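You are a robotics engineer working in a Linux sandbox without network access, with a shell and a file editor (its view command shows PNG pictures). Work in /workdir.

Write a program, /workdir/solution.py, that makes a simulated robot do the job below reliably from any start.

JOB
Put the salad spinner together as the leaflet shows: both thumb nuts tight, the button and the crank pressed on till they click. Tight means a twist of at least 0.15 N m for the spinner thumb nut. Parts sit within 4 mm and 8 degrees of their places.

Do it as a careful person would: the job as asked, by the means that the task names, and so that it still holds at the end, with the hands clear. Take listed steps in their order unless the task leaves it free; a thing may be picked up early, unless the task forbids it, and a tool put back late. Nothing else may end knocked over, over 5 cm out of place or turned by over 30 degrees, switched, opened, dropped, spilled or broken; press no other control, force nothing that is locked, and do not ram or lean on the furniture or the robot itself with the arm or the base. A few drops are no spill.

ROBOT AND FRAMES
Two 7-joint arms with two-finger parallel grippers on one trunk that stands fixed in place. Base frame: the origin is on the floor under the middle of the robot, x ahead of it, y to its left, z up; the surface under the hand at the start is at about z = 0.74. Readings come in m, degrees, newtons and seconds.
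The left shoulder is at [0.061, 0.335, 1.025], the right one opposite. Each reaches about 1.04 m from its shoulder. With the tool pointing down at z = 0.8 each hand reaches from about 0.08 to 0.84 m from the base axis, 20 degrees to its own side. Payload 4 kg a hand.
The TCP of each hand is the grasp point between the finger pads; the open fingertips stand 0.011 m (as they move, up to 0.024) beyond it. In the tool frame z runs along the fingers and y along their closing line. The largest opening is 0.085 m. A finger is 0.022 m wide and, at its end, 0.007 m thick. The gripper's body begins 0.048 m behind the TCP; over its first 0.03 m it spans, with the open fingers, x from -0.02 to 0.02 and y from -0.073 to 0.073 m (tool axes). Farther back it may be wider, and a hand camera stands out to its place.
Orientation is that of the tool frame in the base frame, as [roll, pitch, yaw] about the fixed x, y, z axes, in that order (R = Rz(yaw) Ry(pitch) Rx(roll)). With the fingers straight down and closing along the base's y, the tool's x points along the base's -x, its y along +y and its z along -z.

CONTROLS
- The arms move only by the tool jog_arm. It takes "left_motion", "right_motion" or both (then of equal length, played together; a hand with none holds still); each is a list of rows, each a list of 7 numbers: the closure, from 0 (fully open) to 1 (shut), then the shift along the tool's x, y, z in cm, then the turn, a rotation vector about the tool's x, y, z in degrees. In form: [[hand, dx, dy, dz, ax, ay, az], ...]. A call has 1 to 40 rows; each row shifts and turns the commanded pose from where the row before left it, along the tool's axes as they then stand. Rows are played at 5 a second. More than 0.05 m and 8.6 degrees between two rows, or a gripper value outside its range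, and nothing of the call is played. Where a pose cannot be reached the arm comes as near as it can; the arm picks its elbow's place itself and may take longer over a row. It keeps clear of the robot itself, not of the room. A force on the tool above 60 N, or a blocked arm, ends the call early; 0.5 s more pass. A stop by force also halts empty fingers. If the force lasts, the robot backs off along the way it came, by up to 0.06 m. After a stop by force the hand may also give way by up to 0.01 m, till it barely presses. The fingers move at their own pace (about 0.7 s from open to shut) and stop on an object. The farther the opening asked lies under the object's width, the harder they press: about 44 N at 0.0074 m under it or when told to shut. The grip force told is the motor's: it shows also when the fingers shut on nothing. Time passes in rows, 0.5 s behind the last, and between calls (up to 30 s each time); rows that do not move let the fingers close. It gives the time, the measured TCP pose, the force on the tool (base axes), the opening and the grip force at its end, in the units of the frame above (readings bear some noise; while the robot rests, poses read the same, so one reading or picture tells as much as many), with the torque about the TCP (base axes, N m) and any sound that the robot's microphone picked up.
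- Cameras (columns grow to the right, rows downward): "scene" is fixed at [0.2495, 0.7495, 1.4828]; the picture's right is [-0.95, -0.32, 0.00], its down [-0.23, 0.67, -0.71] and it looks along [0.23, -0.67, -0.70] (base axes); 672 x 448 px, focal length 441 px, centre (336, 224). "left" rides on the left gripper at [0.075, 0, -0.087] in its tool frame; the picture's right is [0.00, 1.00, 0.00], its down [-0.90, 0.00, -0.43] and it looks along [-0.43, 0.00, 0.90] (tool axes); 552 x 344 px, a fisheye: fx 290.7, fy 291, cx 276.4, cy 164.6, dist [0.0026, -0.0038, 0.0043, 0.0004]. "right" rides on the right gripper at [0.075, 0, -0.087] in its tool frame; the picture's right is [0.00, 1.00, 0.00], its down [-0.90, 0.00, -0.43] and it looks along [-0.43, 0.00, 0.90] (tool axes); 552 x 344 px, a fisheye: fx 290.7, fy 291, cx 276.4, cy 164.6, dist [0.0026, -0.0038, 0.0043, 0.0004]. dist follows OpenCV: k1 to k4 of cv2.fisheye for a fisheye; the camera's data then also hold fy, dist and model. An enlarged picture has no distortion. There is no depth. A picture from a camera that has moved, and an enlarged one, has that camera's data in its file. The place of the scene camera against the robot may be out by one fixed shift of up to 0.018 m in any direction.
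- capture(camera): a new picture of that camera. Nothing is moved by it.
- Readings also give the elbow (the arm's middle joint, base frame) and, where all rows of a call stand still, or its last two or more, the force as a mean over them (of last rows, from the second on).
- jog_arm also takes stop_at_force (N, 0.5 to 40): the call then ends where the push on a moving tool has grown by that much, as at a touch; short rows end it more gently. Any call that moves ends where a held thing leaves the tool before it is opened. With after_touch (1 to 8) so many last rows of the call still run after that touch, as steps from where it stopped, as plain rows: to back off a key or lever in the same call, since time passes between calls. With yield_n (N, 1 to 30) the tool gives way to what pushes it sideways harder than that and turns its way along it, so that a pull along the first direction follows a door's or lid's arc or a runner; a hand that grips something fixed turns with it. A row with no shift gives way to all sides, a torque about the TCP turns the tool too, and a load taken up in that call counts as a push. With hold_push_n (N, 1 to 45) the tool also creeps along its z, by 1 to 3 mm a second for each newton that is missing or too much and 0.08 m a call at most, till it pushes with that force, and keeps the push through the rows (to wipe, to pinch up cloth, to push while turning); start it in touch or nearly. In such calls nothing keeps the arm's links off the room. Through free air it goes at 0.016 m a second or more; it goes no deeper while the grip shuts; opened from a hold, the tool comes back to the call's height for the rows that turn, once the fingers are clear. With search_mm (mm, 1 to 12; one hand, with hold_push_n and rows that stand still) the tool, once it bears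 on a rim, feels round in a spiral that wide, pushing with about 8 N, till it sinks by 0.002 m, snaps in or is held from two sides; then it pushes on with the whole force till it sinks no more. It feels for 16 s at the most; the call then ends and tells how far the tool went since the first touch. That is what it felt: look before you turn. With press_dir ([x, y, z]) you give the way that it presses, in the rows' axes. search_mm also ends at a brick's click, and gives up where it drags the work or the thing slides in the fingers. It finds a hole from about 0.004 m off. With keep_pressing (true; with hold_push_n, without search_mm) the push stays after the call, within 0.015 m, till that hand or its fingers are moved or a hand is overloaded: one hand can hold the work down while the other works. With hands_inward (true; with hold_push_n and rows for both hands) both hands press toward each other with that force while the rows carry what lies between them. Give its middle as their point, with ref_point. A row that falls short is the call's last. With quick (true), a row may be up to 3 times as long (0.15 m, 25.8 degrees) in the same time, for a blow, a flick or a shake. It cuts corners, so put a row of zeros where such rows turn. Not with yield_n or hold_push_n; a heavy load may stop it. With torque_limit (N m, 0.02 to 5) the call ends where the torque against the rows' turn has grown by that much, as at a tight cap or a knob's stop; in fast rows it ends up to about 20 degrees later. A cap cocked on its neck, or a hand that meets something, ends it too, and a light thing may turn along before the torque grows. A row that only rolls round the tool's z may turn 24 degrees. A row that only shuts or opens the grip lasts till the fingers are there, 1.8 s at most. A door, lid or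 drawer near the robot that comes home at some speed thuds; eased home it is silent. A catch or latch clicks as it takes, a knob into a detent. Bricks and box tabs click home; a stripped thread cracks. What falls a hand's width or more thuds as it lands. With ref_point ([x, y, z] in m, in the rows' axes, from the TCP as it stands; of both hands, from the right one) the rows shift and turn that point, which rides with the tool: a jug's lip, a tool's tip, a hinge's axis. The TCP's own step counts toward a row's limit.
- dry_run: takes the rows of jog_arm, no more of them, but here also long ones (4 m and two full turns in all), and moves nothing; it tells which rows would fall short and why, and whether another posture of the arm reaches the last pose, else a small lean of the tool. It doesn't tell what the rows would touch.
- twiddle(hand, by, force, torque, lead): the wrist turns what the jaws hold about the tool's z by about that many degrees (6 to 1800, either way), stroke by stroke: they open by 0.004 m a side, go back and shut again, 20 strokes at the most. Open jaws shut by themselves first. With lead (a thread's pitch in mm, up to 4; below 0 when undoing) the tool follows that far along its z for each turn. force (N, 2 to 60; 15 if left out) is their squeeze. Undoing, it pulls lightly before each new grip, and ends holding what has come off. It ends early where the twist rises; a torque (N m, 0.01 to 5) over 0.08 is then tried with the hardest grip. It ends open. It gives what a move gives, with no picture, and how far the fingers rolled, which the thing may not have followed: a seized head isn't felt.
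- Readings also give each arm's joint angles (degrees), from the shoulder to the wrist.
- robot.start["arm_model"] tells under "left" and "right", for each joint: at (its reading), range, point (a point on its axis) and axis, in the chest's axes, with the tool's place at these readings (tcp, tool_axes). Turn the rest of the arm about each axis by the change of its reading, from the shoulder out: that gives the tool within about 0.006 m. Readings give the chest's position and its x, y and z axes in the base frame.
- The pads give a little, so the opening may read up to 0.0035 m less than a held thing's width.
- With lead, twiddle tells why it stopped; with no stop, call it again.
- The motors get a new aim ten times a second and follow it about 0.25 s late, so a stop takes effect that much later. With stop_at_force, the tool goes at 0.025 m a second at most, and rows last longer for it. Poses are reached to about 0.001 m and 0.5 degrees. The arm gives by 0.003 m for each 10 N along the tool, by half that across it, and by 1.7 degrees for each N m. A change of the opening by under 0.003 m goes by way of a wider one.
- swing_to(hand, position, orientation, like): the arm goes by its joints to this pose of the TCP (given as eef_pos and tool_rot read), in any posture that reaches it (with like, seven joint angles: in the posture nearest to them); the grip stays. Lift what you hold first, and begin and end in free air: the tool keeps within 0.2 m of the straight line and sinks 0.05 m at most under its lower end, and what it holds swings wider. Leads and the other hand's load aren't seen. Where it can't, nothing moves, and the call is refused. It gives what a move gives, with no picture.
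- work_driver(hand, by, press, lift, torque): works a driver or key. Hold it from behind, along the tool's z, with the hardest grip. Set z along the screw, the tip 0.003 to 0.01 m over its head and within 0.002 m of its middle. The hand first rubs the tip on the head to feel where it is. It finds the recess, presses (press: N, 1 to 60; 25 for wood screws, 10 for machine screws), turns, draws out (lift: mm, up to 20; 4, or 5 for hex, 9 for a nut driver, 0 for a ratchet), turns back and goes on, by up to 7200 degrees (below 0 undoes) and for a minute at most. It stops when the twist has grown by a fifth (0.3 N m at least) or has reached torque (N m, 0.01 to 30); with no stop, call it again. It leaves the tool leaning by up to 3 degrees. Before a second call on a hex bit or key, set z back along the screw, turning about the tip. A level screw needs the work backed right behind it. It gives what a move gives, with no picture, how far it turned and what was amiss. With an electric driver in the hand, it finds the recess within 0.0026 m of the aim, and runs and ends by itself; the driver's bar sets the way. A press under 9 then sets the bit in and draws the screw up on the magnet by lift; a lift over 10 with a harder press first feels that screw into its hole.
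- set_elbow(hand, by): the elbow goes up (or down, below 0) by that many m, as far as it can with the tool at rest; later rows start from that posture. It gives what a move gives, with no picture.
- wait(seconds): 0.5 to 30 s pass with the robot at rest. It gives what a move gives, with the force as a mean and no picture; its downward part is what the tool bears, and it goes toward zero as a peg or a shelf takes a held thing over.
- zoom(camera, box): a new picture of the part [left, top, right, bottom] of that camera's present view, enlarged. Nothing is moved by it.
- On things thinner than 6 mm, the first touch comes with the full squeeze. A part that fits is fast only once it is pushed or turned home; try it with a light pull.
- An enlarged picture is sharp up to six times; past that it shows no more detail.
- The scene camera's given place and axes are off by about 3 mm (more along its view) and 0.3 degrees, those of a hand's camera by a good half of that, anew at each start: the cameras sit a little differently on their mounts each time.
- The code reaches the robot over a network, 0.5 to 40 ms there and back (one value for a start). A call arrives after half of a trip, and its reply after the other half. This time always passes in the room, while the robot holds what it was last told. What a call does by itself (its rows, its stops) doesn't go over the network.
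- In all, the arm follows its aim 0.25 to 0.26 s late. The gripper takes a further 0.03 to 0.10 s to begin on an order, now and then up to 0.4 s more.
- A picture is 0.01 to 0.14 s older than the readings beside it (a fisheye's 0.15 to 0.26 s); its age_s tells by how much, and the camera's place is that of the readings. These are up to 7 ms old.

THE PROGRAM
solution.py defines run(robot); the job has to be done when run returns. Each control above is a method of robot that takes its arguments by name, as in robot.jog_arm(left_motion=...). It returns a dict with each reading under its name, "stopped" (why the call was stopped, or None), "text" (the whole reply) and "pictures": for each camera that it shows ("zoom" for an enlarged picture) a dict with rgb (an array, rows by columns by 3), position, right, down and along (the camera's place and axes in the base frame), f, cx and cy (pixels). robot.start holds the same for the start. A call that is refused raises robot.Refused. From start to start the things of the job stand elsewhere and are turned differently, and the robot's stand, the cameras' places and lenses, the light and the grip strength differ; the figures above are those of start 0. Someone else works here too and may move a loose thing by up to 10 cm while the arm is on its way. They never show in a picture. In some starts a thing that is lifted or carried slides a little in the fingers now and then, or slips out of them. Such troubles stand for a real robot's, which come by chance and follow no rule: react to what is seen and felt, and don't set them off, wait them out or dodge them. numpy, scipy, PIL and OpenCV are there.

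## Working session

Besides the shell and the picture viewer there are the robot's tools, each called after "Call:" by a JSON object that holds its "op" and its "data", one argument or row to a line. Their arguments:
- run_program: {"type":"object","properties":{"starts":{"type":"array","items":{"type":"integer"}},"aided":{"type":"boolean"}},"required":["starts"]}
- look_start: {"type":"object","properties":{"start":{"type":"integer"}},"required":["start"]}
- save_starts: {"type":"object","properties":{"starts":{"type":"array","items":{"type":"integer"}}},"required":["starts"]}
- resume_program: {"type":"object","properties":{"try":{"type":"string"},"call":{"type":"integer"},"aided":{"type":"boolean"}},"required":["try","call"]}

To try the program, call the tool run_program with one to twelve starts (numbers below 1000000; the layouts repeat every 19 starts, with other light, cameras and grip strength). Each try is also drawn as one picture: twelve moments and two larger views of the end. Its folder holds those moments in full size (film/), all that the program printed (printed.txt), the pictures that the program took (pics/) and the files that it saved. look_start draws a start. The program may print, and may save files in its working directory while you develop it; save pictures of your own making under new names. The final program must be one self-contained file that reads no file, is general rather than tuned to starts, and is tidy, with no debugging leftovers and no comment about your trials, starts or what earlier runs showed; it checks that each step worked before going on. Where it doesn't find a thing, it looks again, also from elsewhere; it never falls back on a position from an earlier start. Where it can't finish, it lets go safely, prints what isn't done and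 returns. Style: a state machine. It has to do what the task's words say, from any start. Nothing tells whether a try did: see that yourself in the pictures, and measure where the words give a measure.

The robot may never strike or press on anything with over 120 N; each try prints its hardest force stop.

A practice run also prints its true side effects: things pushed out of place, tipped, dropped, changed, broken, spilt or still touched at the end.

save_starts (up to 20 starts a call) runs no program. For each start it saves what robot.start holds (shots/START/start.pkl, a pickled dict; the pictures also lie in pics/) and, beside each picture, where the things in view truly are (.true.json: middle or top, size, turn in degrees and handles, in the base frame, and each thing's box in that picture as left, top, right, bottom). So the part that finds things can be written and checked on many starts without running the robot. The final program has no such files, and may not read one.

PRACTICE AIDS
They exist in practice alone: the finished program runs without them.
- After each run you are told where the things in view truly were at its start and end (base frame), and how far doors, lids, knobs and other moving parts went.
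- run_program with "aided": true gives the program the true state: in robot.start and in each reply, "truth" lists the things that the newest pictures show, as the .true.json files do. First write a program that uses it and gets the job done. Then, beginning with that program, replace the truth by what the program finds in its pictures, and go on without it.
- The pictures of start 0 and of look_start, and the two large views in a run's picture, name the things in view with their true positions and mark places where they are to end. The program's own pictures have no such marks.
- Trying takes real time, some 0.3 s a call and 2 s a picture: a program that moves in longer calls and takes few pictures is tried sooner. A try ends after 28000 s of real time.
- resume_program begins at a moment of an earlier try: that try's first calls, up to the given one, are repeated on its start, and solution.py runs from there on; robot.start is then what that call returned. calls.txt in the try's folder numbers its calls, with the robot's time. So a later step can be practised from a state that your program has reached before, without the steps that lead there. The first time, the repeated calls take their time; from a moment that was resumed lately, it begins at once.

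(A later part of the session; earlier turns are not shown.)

```bash
pkill -f mock.py; cd /workdir/dev; cat p1_geo.py p2_shapes.py
```

```text
"""Puts the salad spinner together as its leaflet shows.

The hand cameras find each part and measure its pose by fitting a model of it to their pictures. The nearer arm
picks it up (and stands it up first if it lies), measures it again in the fingers, and sets it in by touch.
A state machine (class Job) runs these steps, checks each of them and goes back where one did not work.
Lengths are in metres, except in the models of the parts and of the hand, which are in millimetres.
"""
import contextlib
import functools
import itertools
from typing import NamedTuple

import cv2
import numpy as np
from scipy.spatial.transform import Rotation

MM = 0.001
TABLE = 0.74
FLOORS = (TABLE, TABLE + 0.008)
UP = np.array([0.0, 0.0, 1.0])
DOWN = np.diag([-1.0, 1.0, -1.0])


# ---------------------------------------------------------------- geometry

def unit(v):
    v = np.asarray(v, float)
    return v / (np.linalg.norm(v, axis=-1, keepdims=True) + 1e-12)


def rot(vector):
    """Rotation matrix of a rotation vector (radians)."""
    return cv2.Rodrigues(np.asarray(vector, float))[0]


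def rotvec(R):
    return Rotation.from_matrix(R).as_rotvec()


def about(axis, degrees):
    return rot(unit(axis) * np.radians(degrees))


def frame(R=None, p=(0, 0, 0)):
    T = np.eye(4)
    if R is not None:
        T[:3, :3] = R
    T[:3, 3] = p
    return T


def inv(T):
    return frame(T[:3, :3].T, -T[:3, :3].T @ T[:3, 3])


def apply(T, points):
    return np.asarray(points, float) @ T[:3, :3].T + T[:3, 3]


def shifted(T, by):
    return frame(T[:3, :3], T[:3, 3] + by)


def angle(a, b):
    return float(np.degrees(np.arccos(np.clip(unit(a) @ unit(b), -1, 1))))


def turn_between(a, b, axis):
    """The angle from a to b about an axis that is square to both."""
    return float(np.degrees(np.arctan2(np.cross(a, b) @ axis, a @ b)))


def tilt(T):
    return angle(T[:3, 2], UP)


def heading(v):
    return float(np.degrees(np.arctan2(v[1], v[0])))


def wrap(degrees):
    return (degrees + 180) % 360 - 180


def level(degrees):
    return np.array([np.cos(np.radians(degrees)), np.sin(np.radians(degrees)), 0.0])


def swing(a, b):
    """The shortest rotation that takes direction a to direction b."""
    axis = np.cross(a, b)
    if np.linalg.norm(axis) < 1e-9:
        axis = np.cross(a, [0.6, 0.8, 0.1])
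    return about(axis, angle(a, b))


def span(a, b):
    """Distance of two points seen from above."""
    return float(np.hypot(a[0] - b[0], a[1] - b[1]))


def tool_down(yaw):
    return about(UP, yaw) @ DOWN


def circle(radius, z, at=(0, 0), count=48):
    a = np.arange(count) * 2 * np.pi / count
    return np.c_[at[0] + radius * np.cos(a), at[1] + radius * np.sin(a), np.full(count, z)]


class Turned:
    """A body of revolution, given by (radius, height) pairs; with a bore it is a tube."""

    def __init__(self, profile, at=(0, 0), bore=0.0, kind='plain'):
        self.profile = np.array(profile, float) * MM
        self.at, self.bore, self.kind = np.array(at, float) * MM, bore * MM, kind
        self.radius = self.profile[:, 0].max()
        self.low, self.high = self.profile[:, 1].min(), self.profile[:, 1].max()
        count = 96 if self.radius > 0.03 else 32
        self.corners = np.vstack([circle(r, z, self.at, count) for r, z in self.profile])

    def distance(self, P):
        radial = np.hypot(P[:, 0] - self.at[0], P[:, 1] - self.at[1])
        a = radial - np.interp(P[:, 2], self.profile[:, 1], self.profile[:, 0])
        if self.bore:
            a = np.maximum(a, self.bore - radial)
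        b = np.maximum(self.low - P[:, 2], P[:, 2] - self.high)
        return np.hypot(np.maximum(a, 0), np.maximum(b, 0)) + np.minimum(np.maximum(a, b), 0)

    def hides(self, P, eye, margin):
        """Which of the points P this body hides from the eye."""
        d, q = eye - P, P[:, :2] - self.at
        a = (d[:, :2] ** 2).sum(1) + 1e-14
        b = (q * d[:, :2]).sum(1)
        root = b * b - a * ((q * q).sum(1) - (self.radius + margin) ** 2)
        s = np.sqrt(np.maximum(root, 0))
        dz = np.where(np.abs(d[:, 2]) < 1e-9, 1e-9, d[:, 2])
        t0, t1 = (self.low - margin - P[:, 2]) / dz, (self.high + margin - P[:, 2]) / dz
        enter = np.maximum(np.maximum((-b - s) / a, np.minimum(t0, t1)), 0)
        leave = np.minimum(np.minimum((-b + s) / a, np.maximum(t0, t1)), 1)
        return (root > 0) & (enter < leave)

    def skin(self, step):
        """Points on the body's side."""
        heights = np.linspace(self.low, self.high, int((self.high - self.low) / step) + 2)
        count = int(2 * np.pi * self.radius / step) + 6
        return np.vstack([circle(self.radius, z, self.at, count) for z in heights])


class Block:
    """A box, given by its ranges along x, y and z."""
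    bore = 0.0

    def __init__(self, xs, ys, zs, kind='plain'):
        self.lo, self.hi = np.sort(np.array([xs, ys, zs], float) * MM, axis=1).T
        self.kind = kind
        self.corners = np.array([[x, y, z] for x in xs for y in ys for z in zs], float) * MM

    def distance(self, P):
        q = np.maximum(self.lo - P, P - self.hi)

    def hides(self, P, eye, margin):
        d = eye - P
        d = np.where(np.abs(d) < 1e-9, 1e-9, d)
        t0, t1 = (self.lo - margin - P) / d, (self.hi + margin - P) / d
        return np.maximum(np.minimum(t0, t1).max(1), 0) < np.minimum(np.maximum(t0, t1).min(1), 1)

    def skin(self, step):
        """Points on the box's faces."""
        ticks = [np.linspace(a, b, int((b - a) / step) + 2) for a, b in zip(self.lo, self.hi)]
        P = np.stack(np.meshgrid(*ticks), -1).reshape(-1, 3)
        return P[((P == self.lo) | (P == self.hi)).any(1)]


def peg(radius, low, high, chamfer=0.0, **more):
    top = [(radius, high - chamfer), (radius - chamfer, high)] if chamfer else [(radius, high)]
    return Turned([(radius, low)] + top, **more)


def ring(radius, z, at=(0, 0)):
    """A circular edge that shows from above."""
    return circle(radius * MM, z * MM, np.array(at) * MM, 96 if radius > 30 else 32)


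def rectangle(xs, ys, z):
    return np.array([(xs[0], ys[0], z), (xs[1], ys[0], z), (xs[1], ys[1], z), (xs[0], ys[1], z)], float) * MM


# ---------------------------------------------------------------- the parts

class Handle(NamedTuple):
    """An upright stretch of a part that the fingers can close on, and the height for the fingertips on it."""
    width: float
    low: float
    high: float
    tips: float
    at: tuple = (0, 0)
    flat: bool = False


class Shape:
    """A rigid thing. Its frame has the origin in the middle of its foot, and z upward as it sits in the spinner.

    bodies: convex pieces whose outlines show. Their kind is 'plain', 'toothed' (the outline is ragged),
        'white' (not of the thing's colour) or 'faint' (the outline is of no use).
    edges: further edges on its upper side, or on its foot.
    solids: what the hand has to keep clear of, where that differs from the bodies.
    socket: whether a blind hole in the foot is all that tells its two ends apart.
    piece_of: the shapes that it is a piece of.
    """

    def __init__(self, name, colour, bodies, edges=(), solids=None, handles=(), round_=True, socket=False,
                 piece_of=()):
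        self.name, self.colour, self.bodies, self.edges = name, colour, bodies, list(edges)
        self.solids = bodies if solids is None else solids
        self.handles, self.round, self.socket, self.piece_of = handles, round_, socket, (self, *piece_of)
        self.corners = np.vstack([body.corners for body in self.solids + bodies] + self.edges)
        low, high = self.corners.min(0), self.corners.max(0)
        self.height, self.middle = high[2], (low + high) / 2
        self.size = 2 * np.linalg.norm(self.corners - self.middle, axis=1).max()
        self.small = self.size < 0.1

    def centre(self, T):
        return apply(T, self.middle)

    def lowest(self, T):
        return apply(T, self.corners)[:, 2].min()

    def flipped(self, T):
        return T @ frame(about([1, 0, 0], 180), [0, 0, self.height])


def gear(name, colour, radius, bore):
    bodies = [peg(radius, 0, 7.4, kind='toothed'), peg(7.5, 7.4, 17.3)]
    return Shape(name, colour, bodies, [ring(7.5, 17.3), ring(bore, 17.3), ring(bore, 0), ring(radius - 1.1, 7.2)],
                 handles=[Handle(15, 7.4, 17.3, 9.5)])


STUDS = [(-56, 0), (13, 17)]
LID_PEGS = ([peg(4.5, 10, 30.5, at=at) for at in STUDS] + [peg(3, 30.5, 46, 1, at=at) for at in STUDS]
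            + [peg(3, 10, 25.7, 0.6, at=(x, 0)) for x in (22, 54)] + [peg(9.5, 10, 17, at=(-24, 0))])

BOWL = Shape('bowl', None, [peg(2.5, 3, 16, 0.8)], [ring(85, 100), ring(82.2, 100)],
             [peg(85, 0, 100, bore=82), peg(85, 0, 3), peg(2.5, 0, 16)])
BUSH = Shape('pivot bush', 'dark', [peg(8, 0, 16, 1)], [ring(7, 16), ring(8, 15), ring(8, 0), ring(3, 0)],
             handles=[Handle(16, 0, 15, 7.5)], socket=True)
BASKET = Shape('basket', None, [peg(14, 2.5, 17.5)], [ring(75.5, 78), ring(73, 78), ring(14, 17.5), ring(62, 2.5)],
               [peg(75.5, 0, 78, bore=72.5), peg(75, 0, 2.5), peg(14, 0, 17.5)], [Handle(28, 2.5, 17.5, 6.5)])
DISC = Shape('drive disc', 'yellow', [peg(76.6, 5.8, 8.2), peg(12, 8.2, 17.5), peg(4.5, 17.5, 42, 1.8)],
             solids=[peg(72.5, 0, 6), peg(76.6, 5.8, 8.2), peg(12, 8.2, 17.5), peg(4.5, 17.5, 42)],
             handles=[Handle(9, 17.5, 40, 20)])
LID = Shape('lid', 'green', LID_PEGS, [ring(88, 22), ring(85, 22), ring(7, 17, (-24, 0))],
            LID_PEGS + [peg(88, 7, 22, bore=85), peg(85, 0, 10)],
            [Handle(9, 10, 30.5, 14.5, STUDS[1])], round_=False)
LID_OUTLINE = Shape('lid', 'green', [peg(88, 8, 22)])
PINION = gear('red pinion', 'red', 10.2, 5)
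IDLER = gear('blue idler gear', 'blue', 12, 3.65)
CRANK_GEAR = Shape('orange crank gear', 'orange',
                   [peg(20, 0, 7, kind='toothed'), peg(9, 7, 18), peg(5.5, 18, 40, 1.6)],
                   [ring(9, 18), ring(3.9, 40), ring(3.6, 0), ring(19, 6.9)], handles=[Handle(11, 18, 38.4, 21.5)])
PLUNGER = Shape('brake plunger', 'purple', [peg(6.5, 0, 17.7), peg(4, 17.7, 36, 1)], [ring(3, 36)],
                handles=[Handle(8, 17.7, 35, 20.5), Handle(13, 0, 17.7, 9)])
COVER = Shape('gear cover', None, [Block((-67, 79), (-26, 26), (0, 23), kind='faint')],
              [rectangle((-67, 79), (-26, 26), 23), ring(4.85, 23, (-24, 0)), ring(6, 23, (54, 0))]
              + [ring(3.65, 23, at) for at in STUDS],
              handles=[Handle(52, 0, 23, 9, (6, 0), flat=True)], round_=False)
NUT = Shape('thumb nut', 'dark', [peg(12.3, 3, 14)], [ring(12.2, 14), ring(3.5, 14), ring(3.5, 0)],
            handles=[Handle(25, 3, 14, 7)])
BUTTON = Shape('brake button', 'red', [peg(8, 0, 14, 1)], [ring(7, 14), ring(8, 0), ring(4.2, 0)],
               handles=[Handle(16, 0, 13, 6)], socket=True)
CRANK = Shape('crank', 'green',
              [peg(9.5, 0, 21.7, 1), Block((7.5, 50), (-6.2, 6.2), (15.8, 20.6)),
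               Turned([(5.6, 20.6), (10, 26.4), (10, 43), (7, 46)], at=(43.3, 0), kind='white')],
              handles=[Handle(19, 0, 20.7, 7), Handle(20, 26.4, 43, 28, (43.3, 0))], round_=False)
CRANK_AT_REST = about([0, 1, 0], 21.5)

STUD = Shape('stud', None, [peg(3, 34, 46, 1)], [ring(2, 46)], piece_of=[LID])
BARE_LID = Shape('bare lid', None, LID_PEGS, LID.edges, round_=False, piece_of=[LID])
COVERED_LID = Shape('covered lid', None, [], LID.edges[:2] + [edge + UP * 10.7 * MM for edge in COVER.edges],
                    round_=False, piece_of=[LID, COVER])

BOARD_PEGS = [peg(3.5, 8, 24, at=(-110, -125)), peg(3, 8, 24, at=(-50, -125)), peg(10, 8, 18, at=(90, -122)),
              peg(5.5, 8, 24, at=(100, 62)), peg(7.5, 8, 24, at=(100, 19))]
BOARD = Shape('board', None, [Block((-150, 150), (-160, 160), (0, 8), kind='faint')],
              [rectangle((-150, 150), (-160, 160), 8)], round_=False)
PEGS = Shape('pegs', None, BOARD_PEGS, round_=False)

LOOKALIKES = {BUSH: NUT, NUT: BUSH, PINION: BUTTON, BUTTON: PINION}


class Step(NamedTuple):
    """One step of the leaflet.

    seat: where the part's foot goes, in the spinner's frame (the bowl's foot, x along the lid's row of gears).
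    entry, rest: how far above that the part first meets what it goes on, and where it comes to rest by itself.
    onto: what it goes on, with its place, where that is worth measuring by itself.
    finish: 'screw' or 'press' where setting the part down is not all.
    """
    shape: Shape
    seat: tuple
    entry: float
    rest: float = 0.0
    onto: tuple = None
    finish: str = None
    turn: float = 0.0

    def pose(self, spinner):
        return spinner @ frame(about(UP, self.turn), np.array(self.seat) * MM)


LID_HEIGHT = 93
STEPS = [
    Step(BUSH, (0, 0, 4), 12),
    Step(BASKET, (0, 0, 7), 13),
    Step(DISC, (0, 0, 79), 7, onto=(BASKET, (0, 0, 7))),
    Step(LID, (0, 0, LID_HEIGHT), 21, onto=(DISC, (0, 0, 79))),
    Step(PINION, (0, 0, 103), 18, onto=(DISC, (0, 0, 79))),
    Step(IDLER, (22, 0, 103), 16),
    Step(CRANK_GEAR, (54, 0, 103), 16),
    Step(PLUNGER, (-24, 0, 103), 7),
    Step(COVER, (0, 0, 103.7), 19),
    *(Step(NUT, (*at, 127), 12, 6, (STUD, (*at, LID_HEIGHT)), 'screw') for at in STUDS),
    Step(BUTTON, (-24, 0, 131), 8, 1.3, (PLUNGER, (-24, 0, 103)), 'press'),
    Step(CRANK, (54, 0, 128.5), 14.5, 3.8, (CRANK_GEAR, (54, 0, 103)), 'press', -90),
]


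def finger_blocks(gap):
    """The two fingers with their links, in the tool's frame (gap in metres)."""
    h, t = gap / MM / 2, reach_of_tips(gap) / MM
    blocks = []
    for s in (-1, 1):
        blocks += [Block((-11, 11), (s * h, s * (h + 7)), (t - 37.5, t)),
                   Block((-9, 9), (s * (h + 7), s * (h + 14)), (t - 37.5, t - 7)),
                   Block((-14, 14), (s * (h + 1), s * (h + 22)), (t - 52, t - 30)),
                   Block((-20, 20), (s * (h + 1), s * (h + 34)), (t - 62, t - 41)),
                   Block((-20, 20), (0, s * (64 + h / 4.5)), (-95, -48))]
    return blocks


def reach_of_tips(gap):
    """How far the fingertips stand beyond the TCP at an opening."""
    return float(np.interp(gap, [0, 0.025, 0.0425, 0.059, 0.073, 0.085], [24, 23.8, 22, 18.9, 15, 10.6])) * MM


WRIST_SKIN = np.vstack([peg(39, -150, -78).skin(0.015), peg(48, -330, -150).skin(0.025),
                        Block((57, 94), (-16, 16), (-106, -72)).skin(0.008),
                        Block((40, 85), (-48, 48), (-185, -145)).skin(0.025)])
WRIST_MARGIN = np.full(len(WRIST_SKIN), 0.012)


@functools.lru_cache(None)
def hand_skin(shut, opened):
    """Points all over the hand (in the tool's frame) as it works between two openings, and a margin for each."""
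    blocks = zip(finger_blocks(opened) + finger_blocks(shut)[::5], [2.5, 3.5, 5, 7, 10] * 2 + [2.5] * 2)
    P = np.vstack([block.skin(step * MM) for block, step in blocks] + [WRIST_SKIN])
    return P, np.clip(0.0065 - 0.06 * P[:, 2], 0.005, 0.02)
```

```bash
cd /workdir/dev; cat p3_vision.py | head -330
```

```text
# ---------------------------------------------------------------- pictures

# Each colour's ranges: from hue, to hue, least saturation, least value. Glare shifts orange and yellow.
HUES = {'red': [(-25, 14, 0.38, 0.07)],
        'orange': [(15, 29, 0.55, 0.07), (15, 38, 0.52, 0.97)],
        'yellow': [(37, 66, 0.5, 0.07), (48, 66, 0.3, 0.97)],
        'green': [(72, 160, 0.24, 0.07)],
        'blue': [(195, 240, 0.25, 0.07)],
        'purple': [(250, 348, 0.18, 0.07)]}


def disk(radius):
    size = 2 * max(int(round(radius)), 1) + 1
    return cv2.getStructuringElement(cv2.MORPH_ELLIPSE, (size, size))


def paint(image, uv, value):
    """Fills the convex hull of some pixel positions."""
    hull = cv2.convexHull(np.round(np.clip(uv, -2e4, 2e4) * 8).astype(np.int32))
    cv2.fillConvexPoly(image, hull, value, shift=3)


def sample(image, uv):
    uv = np.atleast_2d(uv).astype(np.float32)
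    grid = uv if uv.ndim == 3 else uv[None]
    values = cv2.remap(image, grid[..., 0], grid[..., 1], cv2.INTER_LINEAR, borderMode=cv2.BORDER_REPLICATE)
    return values if uv.ndim == 3 else values[0]


def told_place(picture):
    u, _, vt = np.linalg.svd(np.array([picture['right'], picture['down'], picture['along']], float).T)
    return frame(u @ vt, picture['position'])


class Camera:
    """The lens of a picture at some place; `blind` marks the pixels that the hand and its load cover."""

    def __init__(self, picture, T):
        self.f = np.array([picture['f'], picture.get('fy', picture['f'])], float)
        self.c = np.array([picture['cx'], picture['cy']], float) - 0.5
        self.dist = picture['dist'] if picture.get('model') == 'fisheye' else None
        self.height, self.width = picture['rgb'].shape[:2]
        self.blind = np.zeros((self.height, self.width), np.uint8)
        self.T = T

    @property
    def eye(self):
        return self.T[:3, 3]

    def bend(self, t):
        k = self.dist
        return t * (1 + k[0] * t ** 2 + k[1] * t ** 4 + k[2] * t ** 6 + k[3] * t ** 8)

    def project(self, P):
        Q = (np.asarray(P, float) - self.eye) @ self.T[:3, :3]
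        if self.dist is None:
            return Q[..., :2] / np.maximum(Q[..., 2:], 1e-3) * self.f + self.c
        r = np.hypot(Q[..., 0], Q[..., 1]) + 1e-12
        return Q[..., :2] * (self.bend(np.arctan2(r, Q[..., 2])) / r)[..., None] * self.f + self.c

    def ray(self, uv):
        q = (np.asarray(uv, float) - self.c) / self.f
        if self.dist is None:
            return unit(np.append(q, 1.0)) @ self.T[:3, :3].T
        r = np.linalg.norm(q) + 1e-12
        t = r * r / self.bend(r)
        return np.append(q / r * np.sin(t), np.cos(t)) @ self.T[:3, :3].T

    def on_level(self, uv, z):
        d = self.ray(uv)
        return self.eye + np.multiply.outer((z - self.eye[2]) / min(d[2], -1e-3), d)

    def scale(self, P):
        """Pixels per metre at a point."""
        return self.f[0] / np.linalg.norm(P - self.eye)

    def cover(self, bodies, T):
        for body in bodies:
            paint(self.blind, self.project(apply(T, body.corners if self.dist is None else body.skin(0.02))), 1)

    def sees(self, uv):
        inside = ((uv > 2) & (uv < [self.width - 3, self.height - 3])).all(-1)
        u, v = np.moveaxis(np.where(inside[..., None], uv + 0.5, 0).astype(int), -1, 0)
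        return inside & (self.blind[v, u] == 0)


class View(Camera):
    """A picture, with its camera's place corrected by its calibration. `screens` are things that may hide others."""

    def __init__(self, picture, correction):
        self.told = told_place(picture)
        super().__init__(picture, self.told @ correction)
        self.rgb = np.ascontiguousarray(picture['rgb'], np.uint8)
        self.masks, self.screens = {}, []

    def tones(self):
        """The picture, smoothed, and with the shades brought up."""
        return np.sqrt(cv2.GaussianBlur(self.rgb.astype(np.float32), (0, 0), 0.9) + 10) * 20

    def mask(self, colour):
        """The pixels of a colour; 'dark' is what is much darker than all around it."""
        if colour not in self.masks:
            rgb = cv2.GaussianBlur(self.rgb.astype(np.float32) / 255, (0, 0), 1.2 if self.dist is None else 0.5)
            hue, saturation, value = cv2.split(cv2.cvtColor(rgb, cv2.COLOR_RGB2HSV))
            if colour == 'dark':
                shrink = min(1.0, 600 * max(self.eye[2] - TABLE - 0.03, 0.1) / self.f[0])
                small = cv2.resize(value, None, fx=shrink, fy=shrink, interpolation=cv2.INTER_AREA)
                around = cv2.morphologyEx(cv2.medianBlur(small, 3), cv2.MORPH_CLOSE, disk(11))
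                mask = value < 0.58 * cv2.resize(around, value.shape[::-1])
            else:
                mask = np.any([((hue - low) % 360 < high - low) & (saturation > pure) & (value > bright)
                               for low, high, pure, bright in HUES[colour]], 0)
            self.masks[colour] = (mask & (self.blind == 0)).astype(np.uint8)
        return self.masks[colour]

    def blob(self, shape, P):
        """The patch of a shape's colour near the point P, with its gaps filled; None where there is none."""
        scale, mask = self.scale(P), self.mask(shape.colour)
        if shape.colour == 'dark' and self.dist is None:
            mask = cv2.morphologyEx(mask, cv2.MORPH_OPEN, disk(1.6 * MM * scale))
        mask = cv2.morphologyEx(mask, cv2.MORPH_CLOSE, disk(min(2.5 * MM * scale, 14)))
        u, v = self.project(P)
        reach = (0.5 * shape.size + 0.004) * scale
        best, most = None, 0.02 * (shape.size * scale) ** 2
        for line in cv2.findContours(mask, cv2.RETR_EXTERNAL, cv2.CHAIN_APPROX_SIMPLE)[0]:
            area = cv2.contourArea(line) + len(line) / 2
            if most < area < 2 * (shape.size * scale) ** 2:
                worth = area * (1 + min(cv2.pointPolygonTest(line, (u, v), True), 0) / reach)
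                if worth > most:
                    best, most = line, worth
        return None if best is None else cv2.drawContours(np.zeros_like(mask), [best], 0, 1, -1)


# ---------------------------------------------------------------- fitting shapes to pictures

def along_loop(P, uv, spacing):
    """Evenly spaced points of a closed line, with their normals in the picture."""
    step, run = np.roll(uv, -1, 0) - uv, np.roll(P, -1, 0) - P
    length = np.linalg.norm(step, axis=1) + 1e-9
    ends = np.cumsum(length)
    count = int(np.clip(ends[-1] / spacing, 12, 200))
    s = (np.arange(count) + 0.5) * ends[-1] / count
    i = np.searchsorted(ends, s)
    share = 1 - (ends[i] - s) / length[i]
    return P[i] + run[i] * share[:, None], step[i][:, ::-1] * [1, -1] / length[i, None]


def contour(shape, T, view):
    """The edges of a shape that a view shows.

    Gives their points, their outward normals in the picture, which of them border the shape's patch of colour,
    and which of them are crisp.
    """
    eye = apply(inv(T), view.eye)
    spacing = 7 if view.dist is None else 3
    lines, owners = [], []
    for k, body in enumerate(shape.bodies):
        if body.kind != 'faint':
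            uv = view.project(apply(T, body.corners))
            hull = cv2.convexHull(uv.astype(np.float32), returnPoints=False)[:, 0]
            lines.append(along_loop(body.corners[hull], uv[hull], spacing))
            owners.append(k)
    for edge in shape.edges:
        if unit(eye - edge[0])[2] * (1 if edge[0, 2] else -1) > 0.15:
            lines.append(along_loop(edge, view.project(apply(T, edge)), spacing))
            owners.append(-1)
    if not lines:
        return np.zeros((0, 3)), np.zeros((0, 2)), np.zeros(0, bool), np.zeros(0, bool)
    P, n = np.vstack([line[0] for line in lines]), np.vstack([line[1] for line in lines])
    owner = np.repeat(owners, [len(line[0]) for line in lines])
    kind = np.array([body.kind for body in shape.bodies] + ['edge'])[owner]
    keep, border = view.sees(view.project(apply(T, P))), (kind == 'plain') | (kind == 'toothed')
    behind = P + unit(P - eye) * shape.size
    for k, body in enumerate(shape.bodies):
        keep &= (owner == k) | ~body.hides(P, eye, -0.15 * MM)
        if shape.colour and body.kind != 'white':
            border &= (owner == k) | ~body.hides(behind, eye, -0.15 * MM)
    P = apply(T, P)
    for thing in view.screens:
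        if thing.shape not in shape.piece_of:
            Q, eye = apply(inv(thing.T), P), apply(inv(thing.T), view.eye)
            for solid in thing.shape.solids:
                keep &= bool(solid.bore) | ~solid.hides(Q, eye, -0.3 * MM)
    return P[keep], n[keep], border[keep], kind[keep] != 'toothed'


def strongest_edges(view, uv, n, reach):
    """Along each normal: the offset of the best edge within reach (pixels), and how clear it is (0 to 1)."""
    half = int(np.ceil(reach)) + 3
    s = np.arange(-half, half + 1.0)
    line = uv[:, None] + s[None, :, None] * n[:, None]
    side = n[:, None, ::-1] * [1.5, -1.5]
    profile = sum(sample(view.tones, line + k * side) for k in (-1, 0, 1)) / 3
    slope = np.linalg.norm(profile[:, 2:] - profile[:, :-2], axis=2)
    s = s[1:-1]
    peak = np.zeros_like(slope, bool)
    peak[:, 2:-2] = (slope[:, 2:-2] >= slope[:, 1:-3]) & (slope[:, 2:-2] > slope[:, 3:-1])
    score = peak * np.sqrt(slope) * np.exp(-0.5 * (s / reach) ** 2)
    i = np.clip(score.argmax(1), 2, len(s) - 3)
    rows = np.arange(len(uv))
    a, b, c = slope[rows, i - 1], slope[rows, i], slope[rows, i + 1]
    offset = s[i] + np.clip(0.5 * (a - c) / np.minimum(a - 2 * b + c, -1e-6), -0.5, 0.5)
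    return offset, np.clip((b - 2) / 10, 0, 1) * (score.max(1) > 0)


def border_distance(blob):
    """For each pixel, how far outside a patch it lies (below 0 inside)."""
    outside, inside = (cv2.distanceTransform(m, cv2.DIST_L2, 5) for m in (1 - blob, blob))
    return np.where(blob > 0, 0.5 - inside, outside - 0.5).astype(np.float32)


def edge_rows(view, P, n, pivot):
    """How far points move along their normals in a view (pixels) for a shift, and for a turn about the pivot."""
    uv = view.project(P)
    slope = np.stack([((view.project(P + 1e-5 * e) - uv) * n).sum(1) / 1e-5 for e in np.eye(3)], 1)
    return np.c_[slope, np.cross(P - pivot, slope)]


def misfits(shape, T, view, reach, border=None, rough=False):
    """Contour points with their normals, how far off the picture shows them (pixels), and weights.

    The border of the colour patch stands in for ragged edges; a rough fit goes by that border alone.
    """
    P, n, outer, crisp = contour(shape, T, view)
    if len(P) == 0:
        return P, n, np.zeros(0), np.zeros(0)
    uv = view.project(P)
    if rough:
        offset, weight = np.zeros(len(P)), np.zeros(len(P))
    else:
        offset, weight = strongest_edges(view, uv, n, max(reach * view.scale(shape.centre(T)), 2.0))
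        weight *= crisp
    if border is not None:
        use = outer & (rough | ~crisp)
        offset[use], weight[use] = -sample(border, uv)[use], 1.0
    return P, n, offset, weight


def robust_step(A, r, weight, width, stiffness, pull):
    """Least squares with a prior (stiffness, pull), in which residuals far over their width count little."""
    x = np.zeros(A.shape[1])
    for _ in range(4):
        w = weight / (1 + ((r - A @ x) / width) ** 2) / (2 * width) ** 2
        x = np.linalg.solve((A.T * w) @ A + stiffness, (A.T * w) @ r + stiffness @ pull)
    return x


def moved(T, pivot, x):
    """T turned about a point by x[3:] and shifted by x[:3]."""
    R = rot(x[3:])
    return frame(R, pivot - R @ pivot + x[:3]) @ T


def slack(shifts, turns, axes=np.eye(3)):
    """A prior: how far a pose may be off along (mm) and about (degrees) some axes."""
    K = np.zeros((6, 6))
    K[:3, :3] = axes @ np.diag((np.array(shifts) * MM) ** -2.0) @ axes.T
    K[3:, 3:] = axes @ np.diag(np.radians(turns) ** -2.0) @ axes.T
    return K


FREE = slack((15, 15, 10), (25, 25, 25))
LEVEL = slack((15, 15, 10), (0.01, 0.01, 25))


def refine(shape, T, views, reaches, prior=FREE, borders=None, rough=False, about_pose=None):
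    """Moves a pose till the shape's edges lie on those in the views; reaches (mm) are the search ranges in turn."""
    home = T if about_pose is None else about_pose
    for reach in np.array(reaches) * MM:
        pivot, terms = shape.centre(T), []
        for view, border in zip(views, borders or [None] * len(views)):
            P, n, offset, weight = misfits(shape, T, view, reach, border, rough)
            width = max(0.4 * reach * view.scale(pivot), 1.0)
            terms.append((edge_rows(view, P, n, pivot), offset, weight, np.full(len(P), width)))
        pull = np.r_[shape.centre(home) - pivot, rotvec(home[:3, :3] @ T[:3, :3].T)]
        T = moved(T, pivot, robust_step(*(np.concatenate(column) for column in zip(*terms)), prior, pull))
    return T


def agreement(shape, T, views, within=0.3):
    """The share of a shape's crisp edges that the views show in their places (within mm), and their number."""
    found, count = 0.0, 0
    for view in views:
        P, n, _, crisp = contour(shape, T, view)
        if crisp.any():
            width = max(within * MM * view.scale(shape.centre(T)), 1.0)
            offset, weight = strongest_edges(view, view.project(P[crisp]), n[crisp], 2.5 * width)
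            found += (np.minimum(2 * weight, 1) * np.exp(-0.5 * (offset / width) ** 2)).sum()
            count += int(crisp.sum())
    return found / (count + 8), count


def presence(shape, T, views):
    """How surely the views show a shape at a pose (0 to 1), going by its edges and by the colour within them."""
    if shape.colour in HUES:
        shown = []
        for view in views:
            P, n, _, crisp = contour(shape, T, view)
            inward = view.project(P) - n * MM * view.scale(shape.centre(T))
            shown.append(sample(view.mask(shape.colour), inward[crisp]) if crisp.any() else [])
        if np.sum(np.concatenate(shown)) < 0.3 * len(np.concatenate(shown)):
            return 0.0
    return agreement(shape, T, views, 0.45)[0]


def best_fit(shape, starts, views, prior, reaches=(2, 1.3, 0.8, 0.5)):
    """Refines some poses of a shape; gives the presence of the best one, and that pose."""
    poses = [refine(shape, T, views, reaches, prior) for T in starts]
    return max(((presence(shape, T, views), T) for T in poses), key=lambda pair: pair[0])


class Patch:
    """A shape's patch of colour in a view, cut out small for comparing it with drawn outlines."""
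    SIDE = 72

    def __init__(self, shape, view, blob, P):
        self.shape, self.view, self.blob = shape, view, blob
        rows, columns = np.nonzero(blob)
        self.middle = np.array([columns.mean(), rows.mean()])
        self.zoom = self.SIDE / (1.7 * shape.size * view.scale(P))
        ticks = (np.arange(self.SIDE) - self.SIDE / 2) / self.zoom
        grid = np.stack(np.meshgrid(ticks, ticks), -1) + self.middle
        self.open = view.sees(grid)
        self.seen = (sample(blob.astype(np.float32), grid) > 0.5) & self.open

    def border(self):
```

```bash
cd /workdir/dev; cat p3_vision.py | tail -n +331
```

```text
        return border_distance(self.blob)

    def drawn(self, T):
        image, eye = np.zeros((self.SIDE, self.SIDE), np.uint8), apply(inv(T), self.view.eye)
        for body in sorted(self.shape.bodies, key=lambda b: -np.linalg.norm(b.corners.mean(0) - eye)):
            uv = (self.view.project(apply(T, body.corners)) - self.middle) * self.zoom + self.SIDE / 2
            paint(image, uv, int(body.kind != 'white'))
        return (image > 0) & self.open

    def overlap(self, T):
        drawn = self.drawn(T)
        return (drawn & self.seen).sum() / max((drawn | self.seen).sum(), 1)

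    def miss(self, T):
        """How far the drawn outline's middle lies from that of the patch (pixels of the view)."""
        rows, columns = np.nonzero(self.drawn(T))
        if len(rows) == 0:
            return np.zeros(2)
        return (np.array([columns.mean(), rows.mean()]) - self.SIDE / 2) / self.zoom


def meeting_point(lines, near):
    """The point nearest to some (origin, direction) lines; where they leave it open, nearest to `near`."""
    A, b = 1e-3 * np.eye(3), 1e-3 * near
    for origin, d in lines:
        across = np.eye(3) - np.outer(d, d)
        A, b = A + across, b + across @ origin
    return np.linalg.solve(A, b)


def attitudes(shape):
    """The ways in which a shape may stand or lie."""
    if shape is CRANK:
        rests = [np.eye(3), CRANK_AT_REST, about([0, 1, 0], 38), about([0, 1, 0], 209),
                 about([1, 0, 0], 90), about([1, 0, 0], -90)]
        return [about(UP, yaw) @ R for R in rests for yaw in range(0, 360, 18)]
    if shape.size > 0.1:
        return [np.eye(3)]
    tilts = [(0, 1), (20, 6), (42, 10), (66, 12), (90, 14)]
    if len(shape.bodies) > 1:
        tilts += [(114, 12), (138, 8), (160, 5), (180, 1)]
    return [about(level(360 * k / count), degrees) for degrees, count in tilts for k in range(count)]


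def poses_by_colour(shape, views, P, keep=3):
    """Fits a coloured shape near P to its patches in the views. Gives (overlap, pose) pairs and the patches."""
    blobs = [(view, view.blob(shape, P)) for view in views]
    patches = [Patch(shape, view, blob, P) for view, blob in blobs if blob is not None]
    if len(patches) < min(2, len(views)):
        return [], patches
    P = meeting_point([(p.view.eye, p.view.ray(p.middle)) for p in patches], P)
    tried = []
    for R in attitudes(shape):
        T = frame(R, P - R @ shape.middle)
        lines = [(p.view.eye, p.view.ray(p.view.project(P) - p.miss(T))) for p in patches]
        T = shifted(T, meeting_point(lines, P) - P)
        tried.append((np.mean([p.overlap(T) for p in patches]) + 0.02 * (tilt(T) < 1), T))
    views, borders = [p.view for p in patches], [p.border for p in patches]
    axes, starts = 2 if shape.round else slice(3), []
    for _, T in sorted(tried, key=lambda pair: -pair[0]):
        if len(starts) < keep and all(np.linalg.norm((T - S)[:3, axes]) > 0.5 for S in starts):
            starts.append(T)
    poses = [refine(shape, T, views, (4, 3, 2, 1.5), borders=borders, rough=True) for T in starts]
    if shape.round:
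        poses.append(refine(shape, tried[0][1], views, (4, 3, 2, 1.5), LEVEL, borders, rough=True))
    return sorted(((np.mean([p.overlap(T) for p in patches]), T) for T in poses), key=lambda pair: -pair[0]), patches


def hollowness(shape, T, views):
    """How much darker the middle of a part's foot looks than its rim; None where no view shows the foot."""
    found = []
    for view in views:
        facing = -unit(view.eye - T[:3, 3]) @ T[:3, 2]
        if facing > 0.14:
            hole, rim = (sample(view.rgb, view.project(apply(T, ring(r, 0)))).mean(1) for r in (2, 6))
            found.append((facing, 1 - np.percentile(hole, 30) / (np.median(rim) + 1)))
    return max(found)[1] if found else None


def upside_down(shape, T, views):
    """Whether the views show a part's socket at the end that T takes for its head."""
    if not shape.socket:
        return False
    foot, head = (hollowness(shape, S, views) for S in (T, shape.flipped(T)))
    return (0.22 if head is None else head) > (0.22 if foot is None else foot)


def levelled(shape, T):
    return moved(T, shape.centre(T), np.r_[0, 0, 0, rotvec(swing(T[:3, 2], UP))])


def polish(shape, T, views, reaches, borders=None):
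    """Refines a pose; one that is all but level is taken to stand flat."""
    if tilt(T) < 0.1 and shape.small:
        T = refine(shape, T, views, reaches, LEVEL, borders)
    T = refine(shape, T, views, reaches, borders=borders)
    if tilt(T) < 0.17 / shape.size:
        T = refine(shape, levelled(shape, T), views, reaches[-2:], LEVEL, borders)
    return T


def measure(shape, T, views):
    """The pose of a loose part from enlarged pictures, given about where it is: (quality from 0 to 1, pose)."""
    if shape is LID:
        return measure_lid(T, views)
    if shape.colour is None:
        starts = [T] if shape.round else [T, T @ frame(about(UP, 180), 2 * shape.middle * [1, 1, 0])]
        starts = [shifted(S, [0, 0, dz]) for S in starts for dz in (0, -0.005, 0.005)]
        poses = [polish(shape, S, views, (8, 6, 4, 3, 2, 1.2, 0.8, 0.5)) for S in starts]
        return max(((agreement(shape, S, views, 0.5)[0], S) for S in poses), key=lambda pair: pair[0])
    poses, patches = poses_by_colour(shape, views, shape.centre(T), 7)
    if not poses:
        return 0.0, T

    trust = 0.35 if shape.colour == 'dark' else 0.6

    def rated(S):
        S = polish(shape, S, [p.view for p in patches], (2, 1.3, 0.8, 0.5), [p.border for p in patches])
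        fit = trust * np.mean([p.overlap(S) for p in patches]) + (1 - trust) * agreement(shape, S, views)[0]
        resting = tilt(S) < 1 or abs(tilt(S) - 90) < 4
        return fit + 0.02 * resting - 10 * max(0.0, TABLE - 0.004 - shape.lowest(S)), S

    starts = [S for overlap, S in poses if overlap > poses[0][0] - 0.12]
    if shape.colour == 'dark':
        starts += [shape.flipped(S) for S in starts if tilt(S) > 45 and shape.socket]
        starts = [shifted(S, UP * rise) for S in starts for rise in (0, 0.003, 0.006)]
    quality, T = max(map(rated, starts), key=lambda pair: pair[0])
    nudges = [moved(T, apply(T, [0, 0, 0.006]), np.r_[0, 0, 0, level(a) * 0.22]) for a in range(0, 360, 60)]
    sight = sum(unit(view.eye - shape.centre(T)) for view in views)
    nudges += [shifted(T, sight / sight[2] * (z - shape.lowest(T))) for z in FLOORS]
    quality, T = max([(quality, T), *map(rated, nudges)], key=lambda pair: pair[0])
    if upside_down(shape, T, views):
        T = polish(shape, shape.flipped(T), views, (0.7, 0.5))
    return quality, T


def measure_lid(T, views):
    poses, _ = poses_by_colour(LID_OUTLINE, views, LID.centre(T))
    if poses and poses[0][0] > 0.8:
        T = poses[0][1]
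    rim, pegs = Shape('rim', None, [], LID.edges[:2]), Shape('pegs', None, LID.bodies, LID.edges[2:])
    T = refine(rim, T, views, (3, 2, 1, 0.7))
    turned = [T @ frame(about(UP, yaw)) for yaw in range(0, 360, 4)]
    turned.sort(key=lambda S: -agreement(pegs, S, views, 0.8)[0])
    poses = [polish(LID, S, views, (2.5, 1.5, 1, 0.7, 0.5)) for S in turned[:4]]
    T = max(poses, key=lambda S: agreement(pegs, S, views)[0])
    return agreement(LID, T, views, 0.5)[0], T


def adjust_mount(shape, T, views, correction, reaches, borders=None, floor=None):
    """Refines a pose together with the correction of the camera's place on its mount.

    floor: the height of what the thing stands on, where that is known.
    """
    prior = np.zeros((12, 12))
    prior[:6, :6] = FREE if floor is None else slack((15, 15, 0.02), (25, 25, 25))
    prior[6:, 6:] = slack((1.5, 1.5, 1.5), (0.2, 0.2, 0.2))
    for reach in np.array(reaches) * MM:
        pivot, terms = shape.centre(T), []
        for view, border in zip(views, borders or [None] * len(views)):
            P, n, offset, weight = misfits(shape, T, view, reach, border, border is not None)
            own, axes = -edge_rows(view, P, n, view.eye), view.T[:3, :3]
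            rows = np.c_[edge_rows(view, P, n, pivot), own[:, :3] @ axes, own[:, 3:] @ axes]
            terms.append((rows, offset, weight, np.full(len(P), max(0.4 * reach * view.scale(pivot), 1.5))))
        rise = 0 if floor is None else floor - T[2, 3]
        pull = np.r_[UP * rise, np.zeros(3), -correction[:3, 3], -rotvec(correction[:3, :3])]
        x = robust_step(*(np.concatenate(column) for column in zip(*terms)), prior, pull)
        T, correction = moved(T, pivot, x[:6]), correction @ frame(rot(x[9:]), x[6:9])
        for view in views:
            view.T = view.told @ correction
    return T, correction


def calibration(shape, T, views):
    """How a hand's camera sits on its mount, from views of the disc or the lid from several sides; None if unclear."""
    outline = LID_OUTLINE if shape is LID else shape
    poses, patches = poses_by_colour(outline, views, shape.centre(T))
    if len(patches) < len(views):
        return None
    T, correction = adjust_mount(outline, poses[0][1], views, np.eye(4), (6, 4, 3, 2, 1.5), [p.border for p in patches])
    T, correction = adjust_mount(shape, measure(shape, T, views)[1], views, correction, (1.5, 1, 0.7, 0.5))
    floor = min(FLOORS, key=lambda z: abs(z - T[2, 3]))
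    lies_flat = tilt(T) < 1 and abs(floor - T[2, 3]) < 0.0035
    T, correction = adjust_mount(shape, T, views, correction, (0.7, 0.5, 0.4, 0.4), floor=floor if lies_flat else None)
    return correction if min(agreement(shape, T, [view], 0.5)[0] for view in views) > 0.5 else None


# ---------------------------------------------------------------- finding things on the table

WORK_AREA = np.array([[0.16, -0.76], [0.86, 0.76]])


def nearest_views(views, P, count):
    seeing = [view for view in views if view.sees(view.project(P + ring(8, 0)[::8])).all()]
    return sorted(seeing, key=lambda view: np.linalg.norm(view.eye - P))[:count]


def spots_by_colour(shape, views, top):
    """Points below the height `top` where several views show a patch of the shape's colour and size."""
    heights = np.arange(TABLE + 0.004, top, 0.004)
    soft = [cv2.GaussianBlur(view.mask(shape.colour).astype(np.float32), (0, 0), 1.5) for view in views]
    spots = []
    for view in views:
        _, _, stats, middles = cv2.connectedComponentsWithStats(view.mask(shape.colour))
        for (_, _, width, height, area), uv in zip(stats[1:], middles[1:]):
            line = view.on_level(uv, heights)
            size = shape.size * view.scale(line[2])
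            if not (0.035 * size ** 2 < area and max(width, height) < 1.9 * size
                    and (WORK_AREA[0] < line[2, :2]).all() and (line[2, :2] < WORK_AREA[1]).all()):
                continue
            votes, voters = np.zeros(len(line)), np.full(len(line), 0.5)
            for other, image in zip(views, soft):
                if other is not view:
                    seen = other.sees(other.project(line)) * (np.linalg.norm(line - other.eye, axis=1) < 0.62)
                    votes, voters = votes + seen * sample(image, other.project(line)), voters + seen
            score = votes / voters - 0.5 * np.abs(heights - TABLE - 0.014)
            spots.append((score.max() * min(1.0, area / (0.2 * size ** 2)), line[score.argmax()]))
    distinct = []
    for score, P in sorted(spots, key=lambda pair: -pair[0]):
        if score > 0.08 and all(span(P, Q) > 0.55 * shape.size for Q in distinct):
            distinct.append(P)
    return distinct


def edge_map(views, z, step):
    """The work area from above at one height: the edges' strengths, with their directions doubled (two layers)."""
    xs, ys = (np.arange(a, b, step) for a, b in WORK_AREA.T)
    grid = np.stack([*np.meshgrid(xs, ys, indexing='ij'), np.full((len(xs), len(ys)), z)], -1)
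    total, count = np.zeros(grid.shape[:2], np.complex64), np.full(grid.shape[:2], 0.3, np.float32)
    for view in views:
        uv = view.project(grid)
        weight = cv2.erode(view.sees(uv).astype(np.float32), disk(2))
        weight *= ((view.eye[2] - z) / np.linalg.norm(grid - view.eye, axis=-1)) ** 4
        image = sample(view.tones, uv)
        square = ((np.gradient(image, axis=0) + 1j * np.gradient(image, axis=1)) ** 2).sum(2)
        total += weight * square / (np.abs(square) + 6)
        count += weight
    total /= count
    return [cv2.GaussianBlur(np.ascontiguousarray(layer), (0, 0), 0.8) for layer in (total.real, total.imag)]


def spots_by_edges(shape, views, floor, count):
    """Level poses of a shape standing at about the height `floor`, where the views show the outline of its top."""
    step, loop = (0.004 if shape.size > 0.3 else 0.002), shape.edges[0]
    layers = edge_map(views, floor + loop[0, 2], step)
    half = int(shape.size / 2 / step) + 2
    best, yaws = np.full(layers[0].shape, -1, np.float32), np.zeros(layers[0].shape)
    for yaw in [0] if shape.round else np.arange(0, 180, 2 if shape.size > 0.3 else 4):
        flat = ((loop - shape.middle) @ about(UP, yaw).T)[:, :2] / step + half
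        at, n = along_loop(flat, flat, 1.0)
        kernel = np.zeros((2 * half + 1, 2 * half + 1), np.complex64)
        np.add.at(kernel, tuple(np.round(at).astype(int).T), (n[:, 0] + 1j * n[:, 1]) ** 2 / len(n))
        score = sum(cv2.filter2D(layer, -1, np.ascontiguousarray(part), borderType=cv2.BORDER_CONSTANT)
                    for layer, part in zip(layers, (kernel.real, kernel.imag)))
        yaws[score > best] = yaw
        best = np.maximum(best, score)
    found = []
    for _ in range(count):
        i, j = np.unravel_index(best.argmax(), best.shape)
        R = about(UP, yaws[i, j])
        middle = np.r_[WORK_AREA[0] + np.array([i, j]) * step, floor]
        found.append((float(best[i, j]), frame(R, middle - R @ shape.middle * [1, 1, 0])))
        cv2.circle(best, (int(j), int(i)), int(0.3 * shape.size / step), -1, -1)
    return found


def sightings(shape, views, taken, top=TABLE + 0.06):
    """Likely poses of a shape in some whole pictures, best first; `taken(P)` tells where it need not be sought."""
    found = []
    if shape.colour is None:
        for floor in np.arange(TABLE + 0.004, top - 0.03, 0.03) if shape is not BOWL else [TABLE]:
            for score, T in spots_by_edges(shape, views, floor, 6):
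                near = nearest_views(views, shape.centre(T), 3)
                if score > 0.1 and near and not taken(shape.centre(T)):
                    T = refine(shape, T, near, (6, 4, 3), slack((5, 5, 4), (3, 3, 3)))
                    found.append((score + 0.3 * agreement(shape, T, near)[0], T))
    else:
        outline = LID_OUTLINE if shape is LID else shape
        for P in [P for P in spots_by_colour(outline, views, top) if not taken(P)][:6]:
            near = nearest_views(views, P, 3)
            for overlap, T in poses_by_colour(outline, near, P, 1)[0][:1] if near else []:
                above = outline.lowest(T) - TABLE
                if overlap > 0.4 and above > -0.015:
                    found.append((overlap - 4 * max(0.0, above - 0.014) * (top < TABLE + 0.1), T))
    return sorted(found, key=lambda pair: -pair[0])
```

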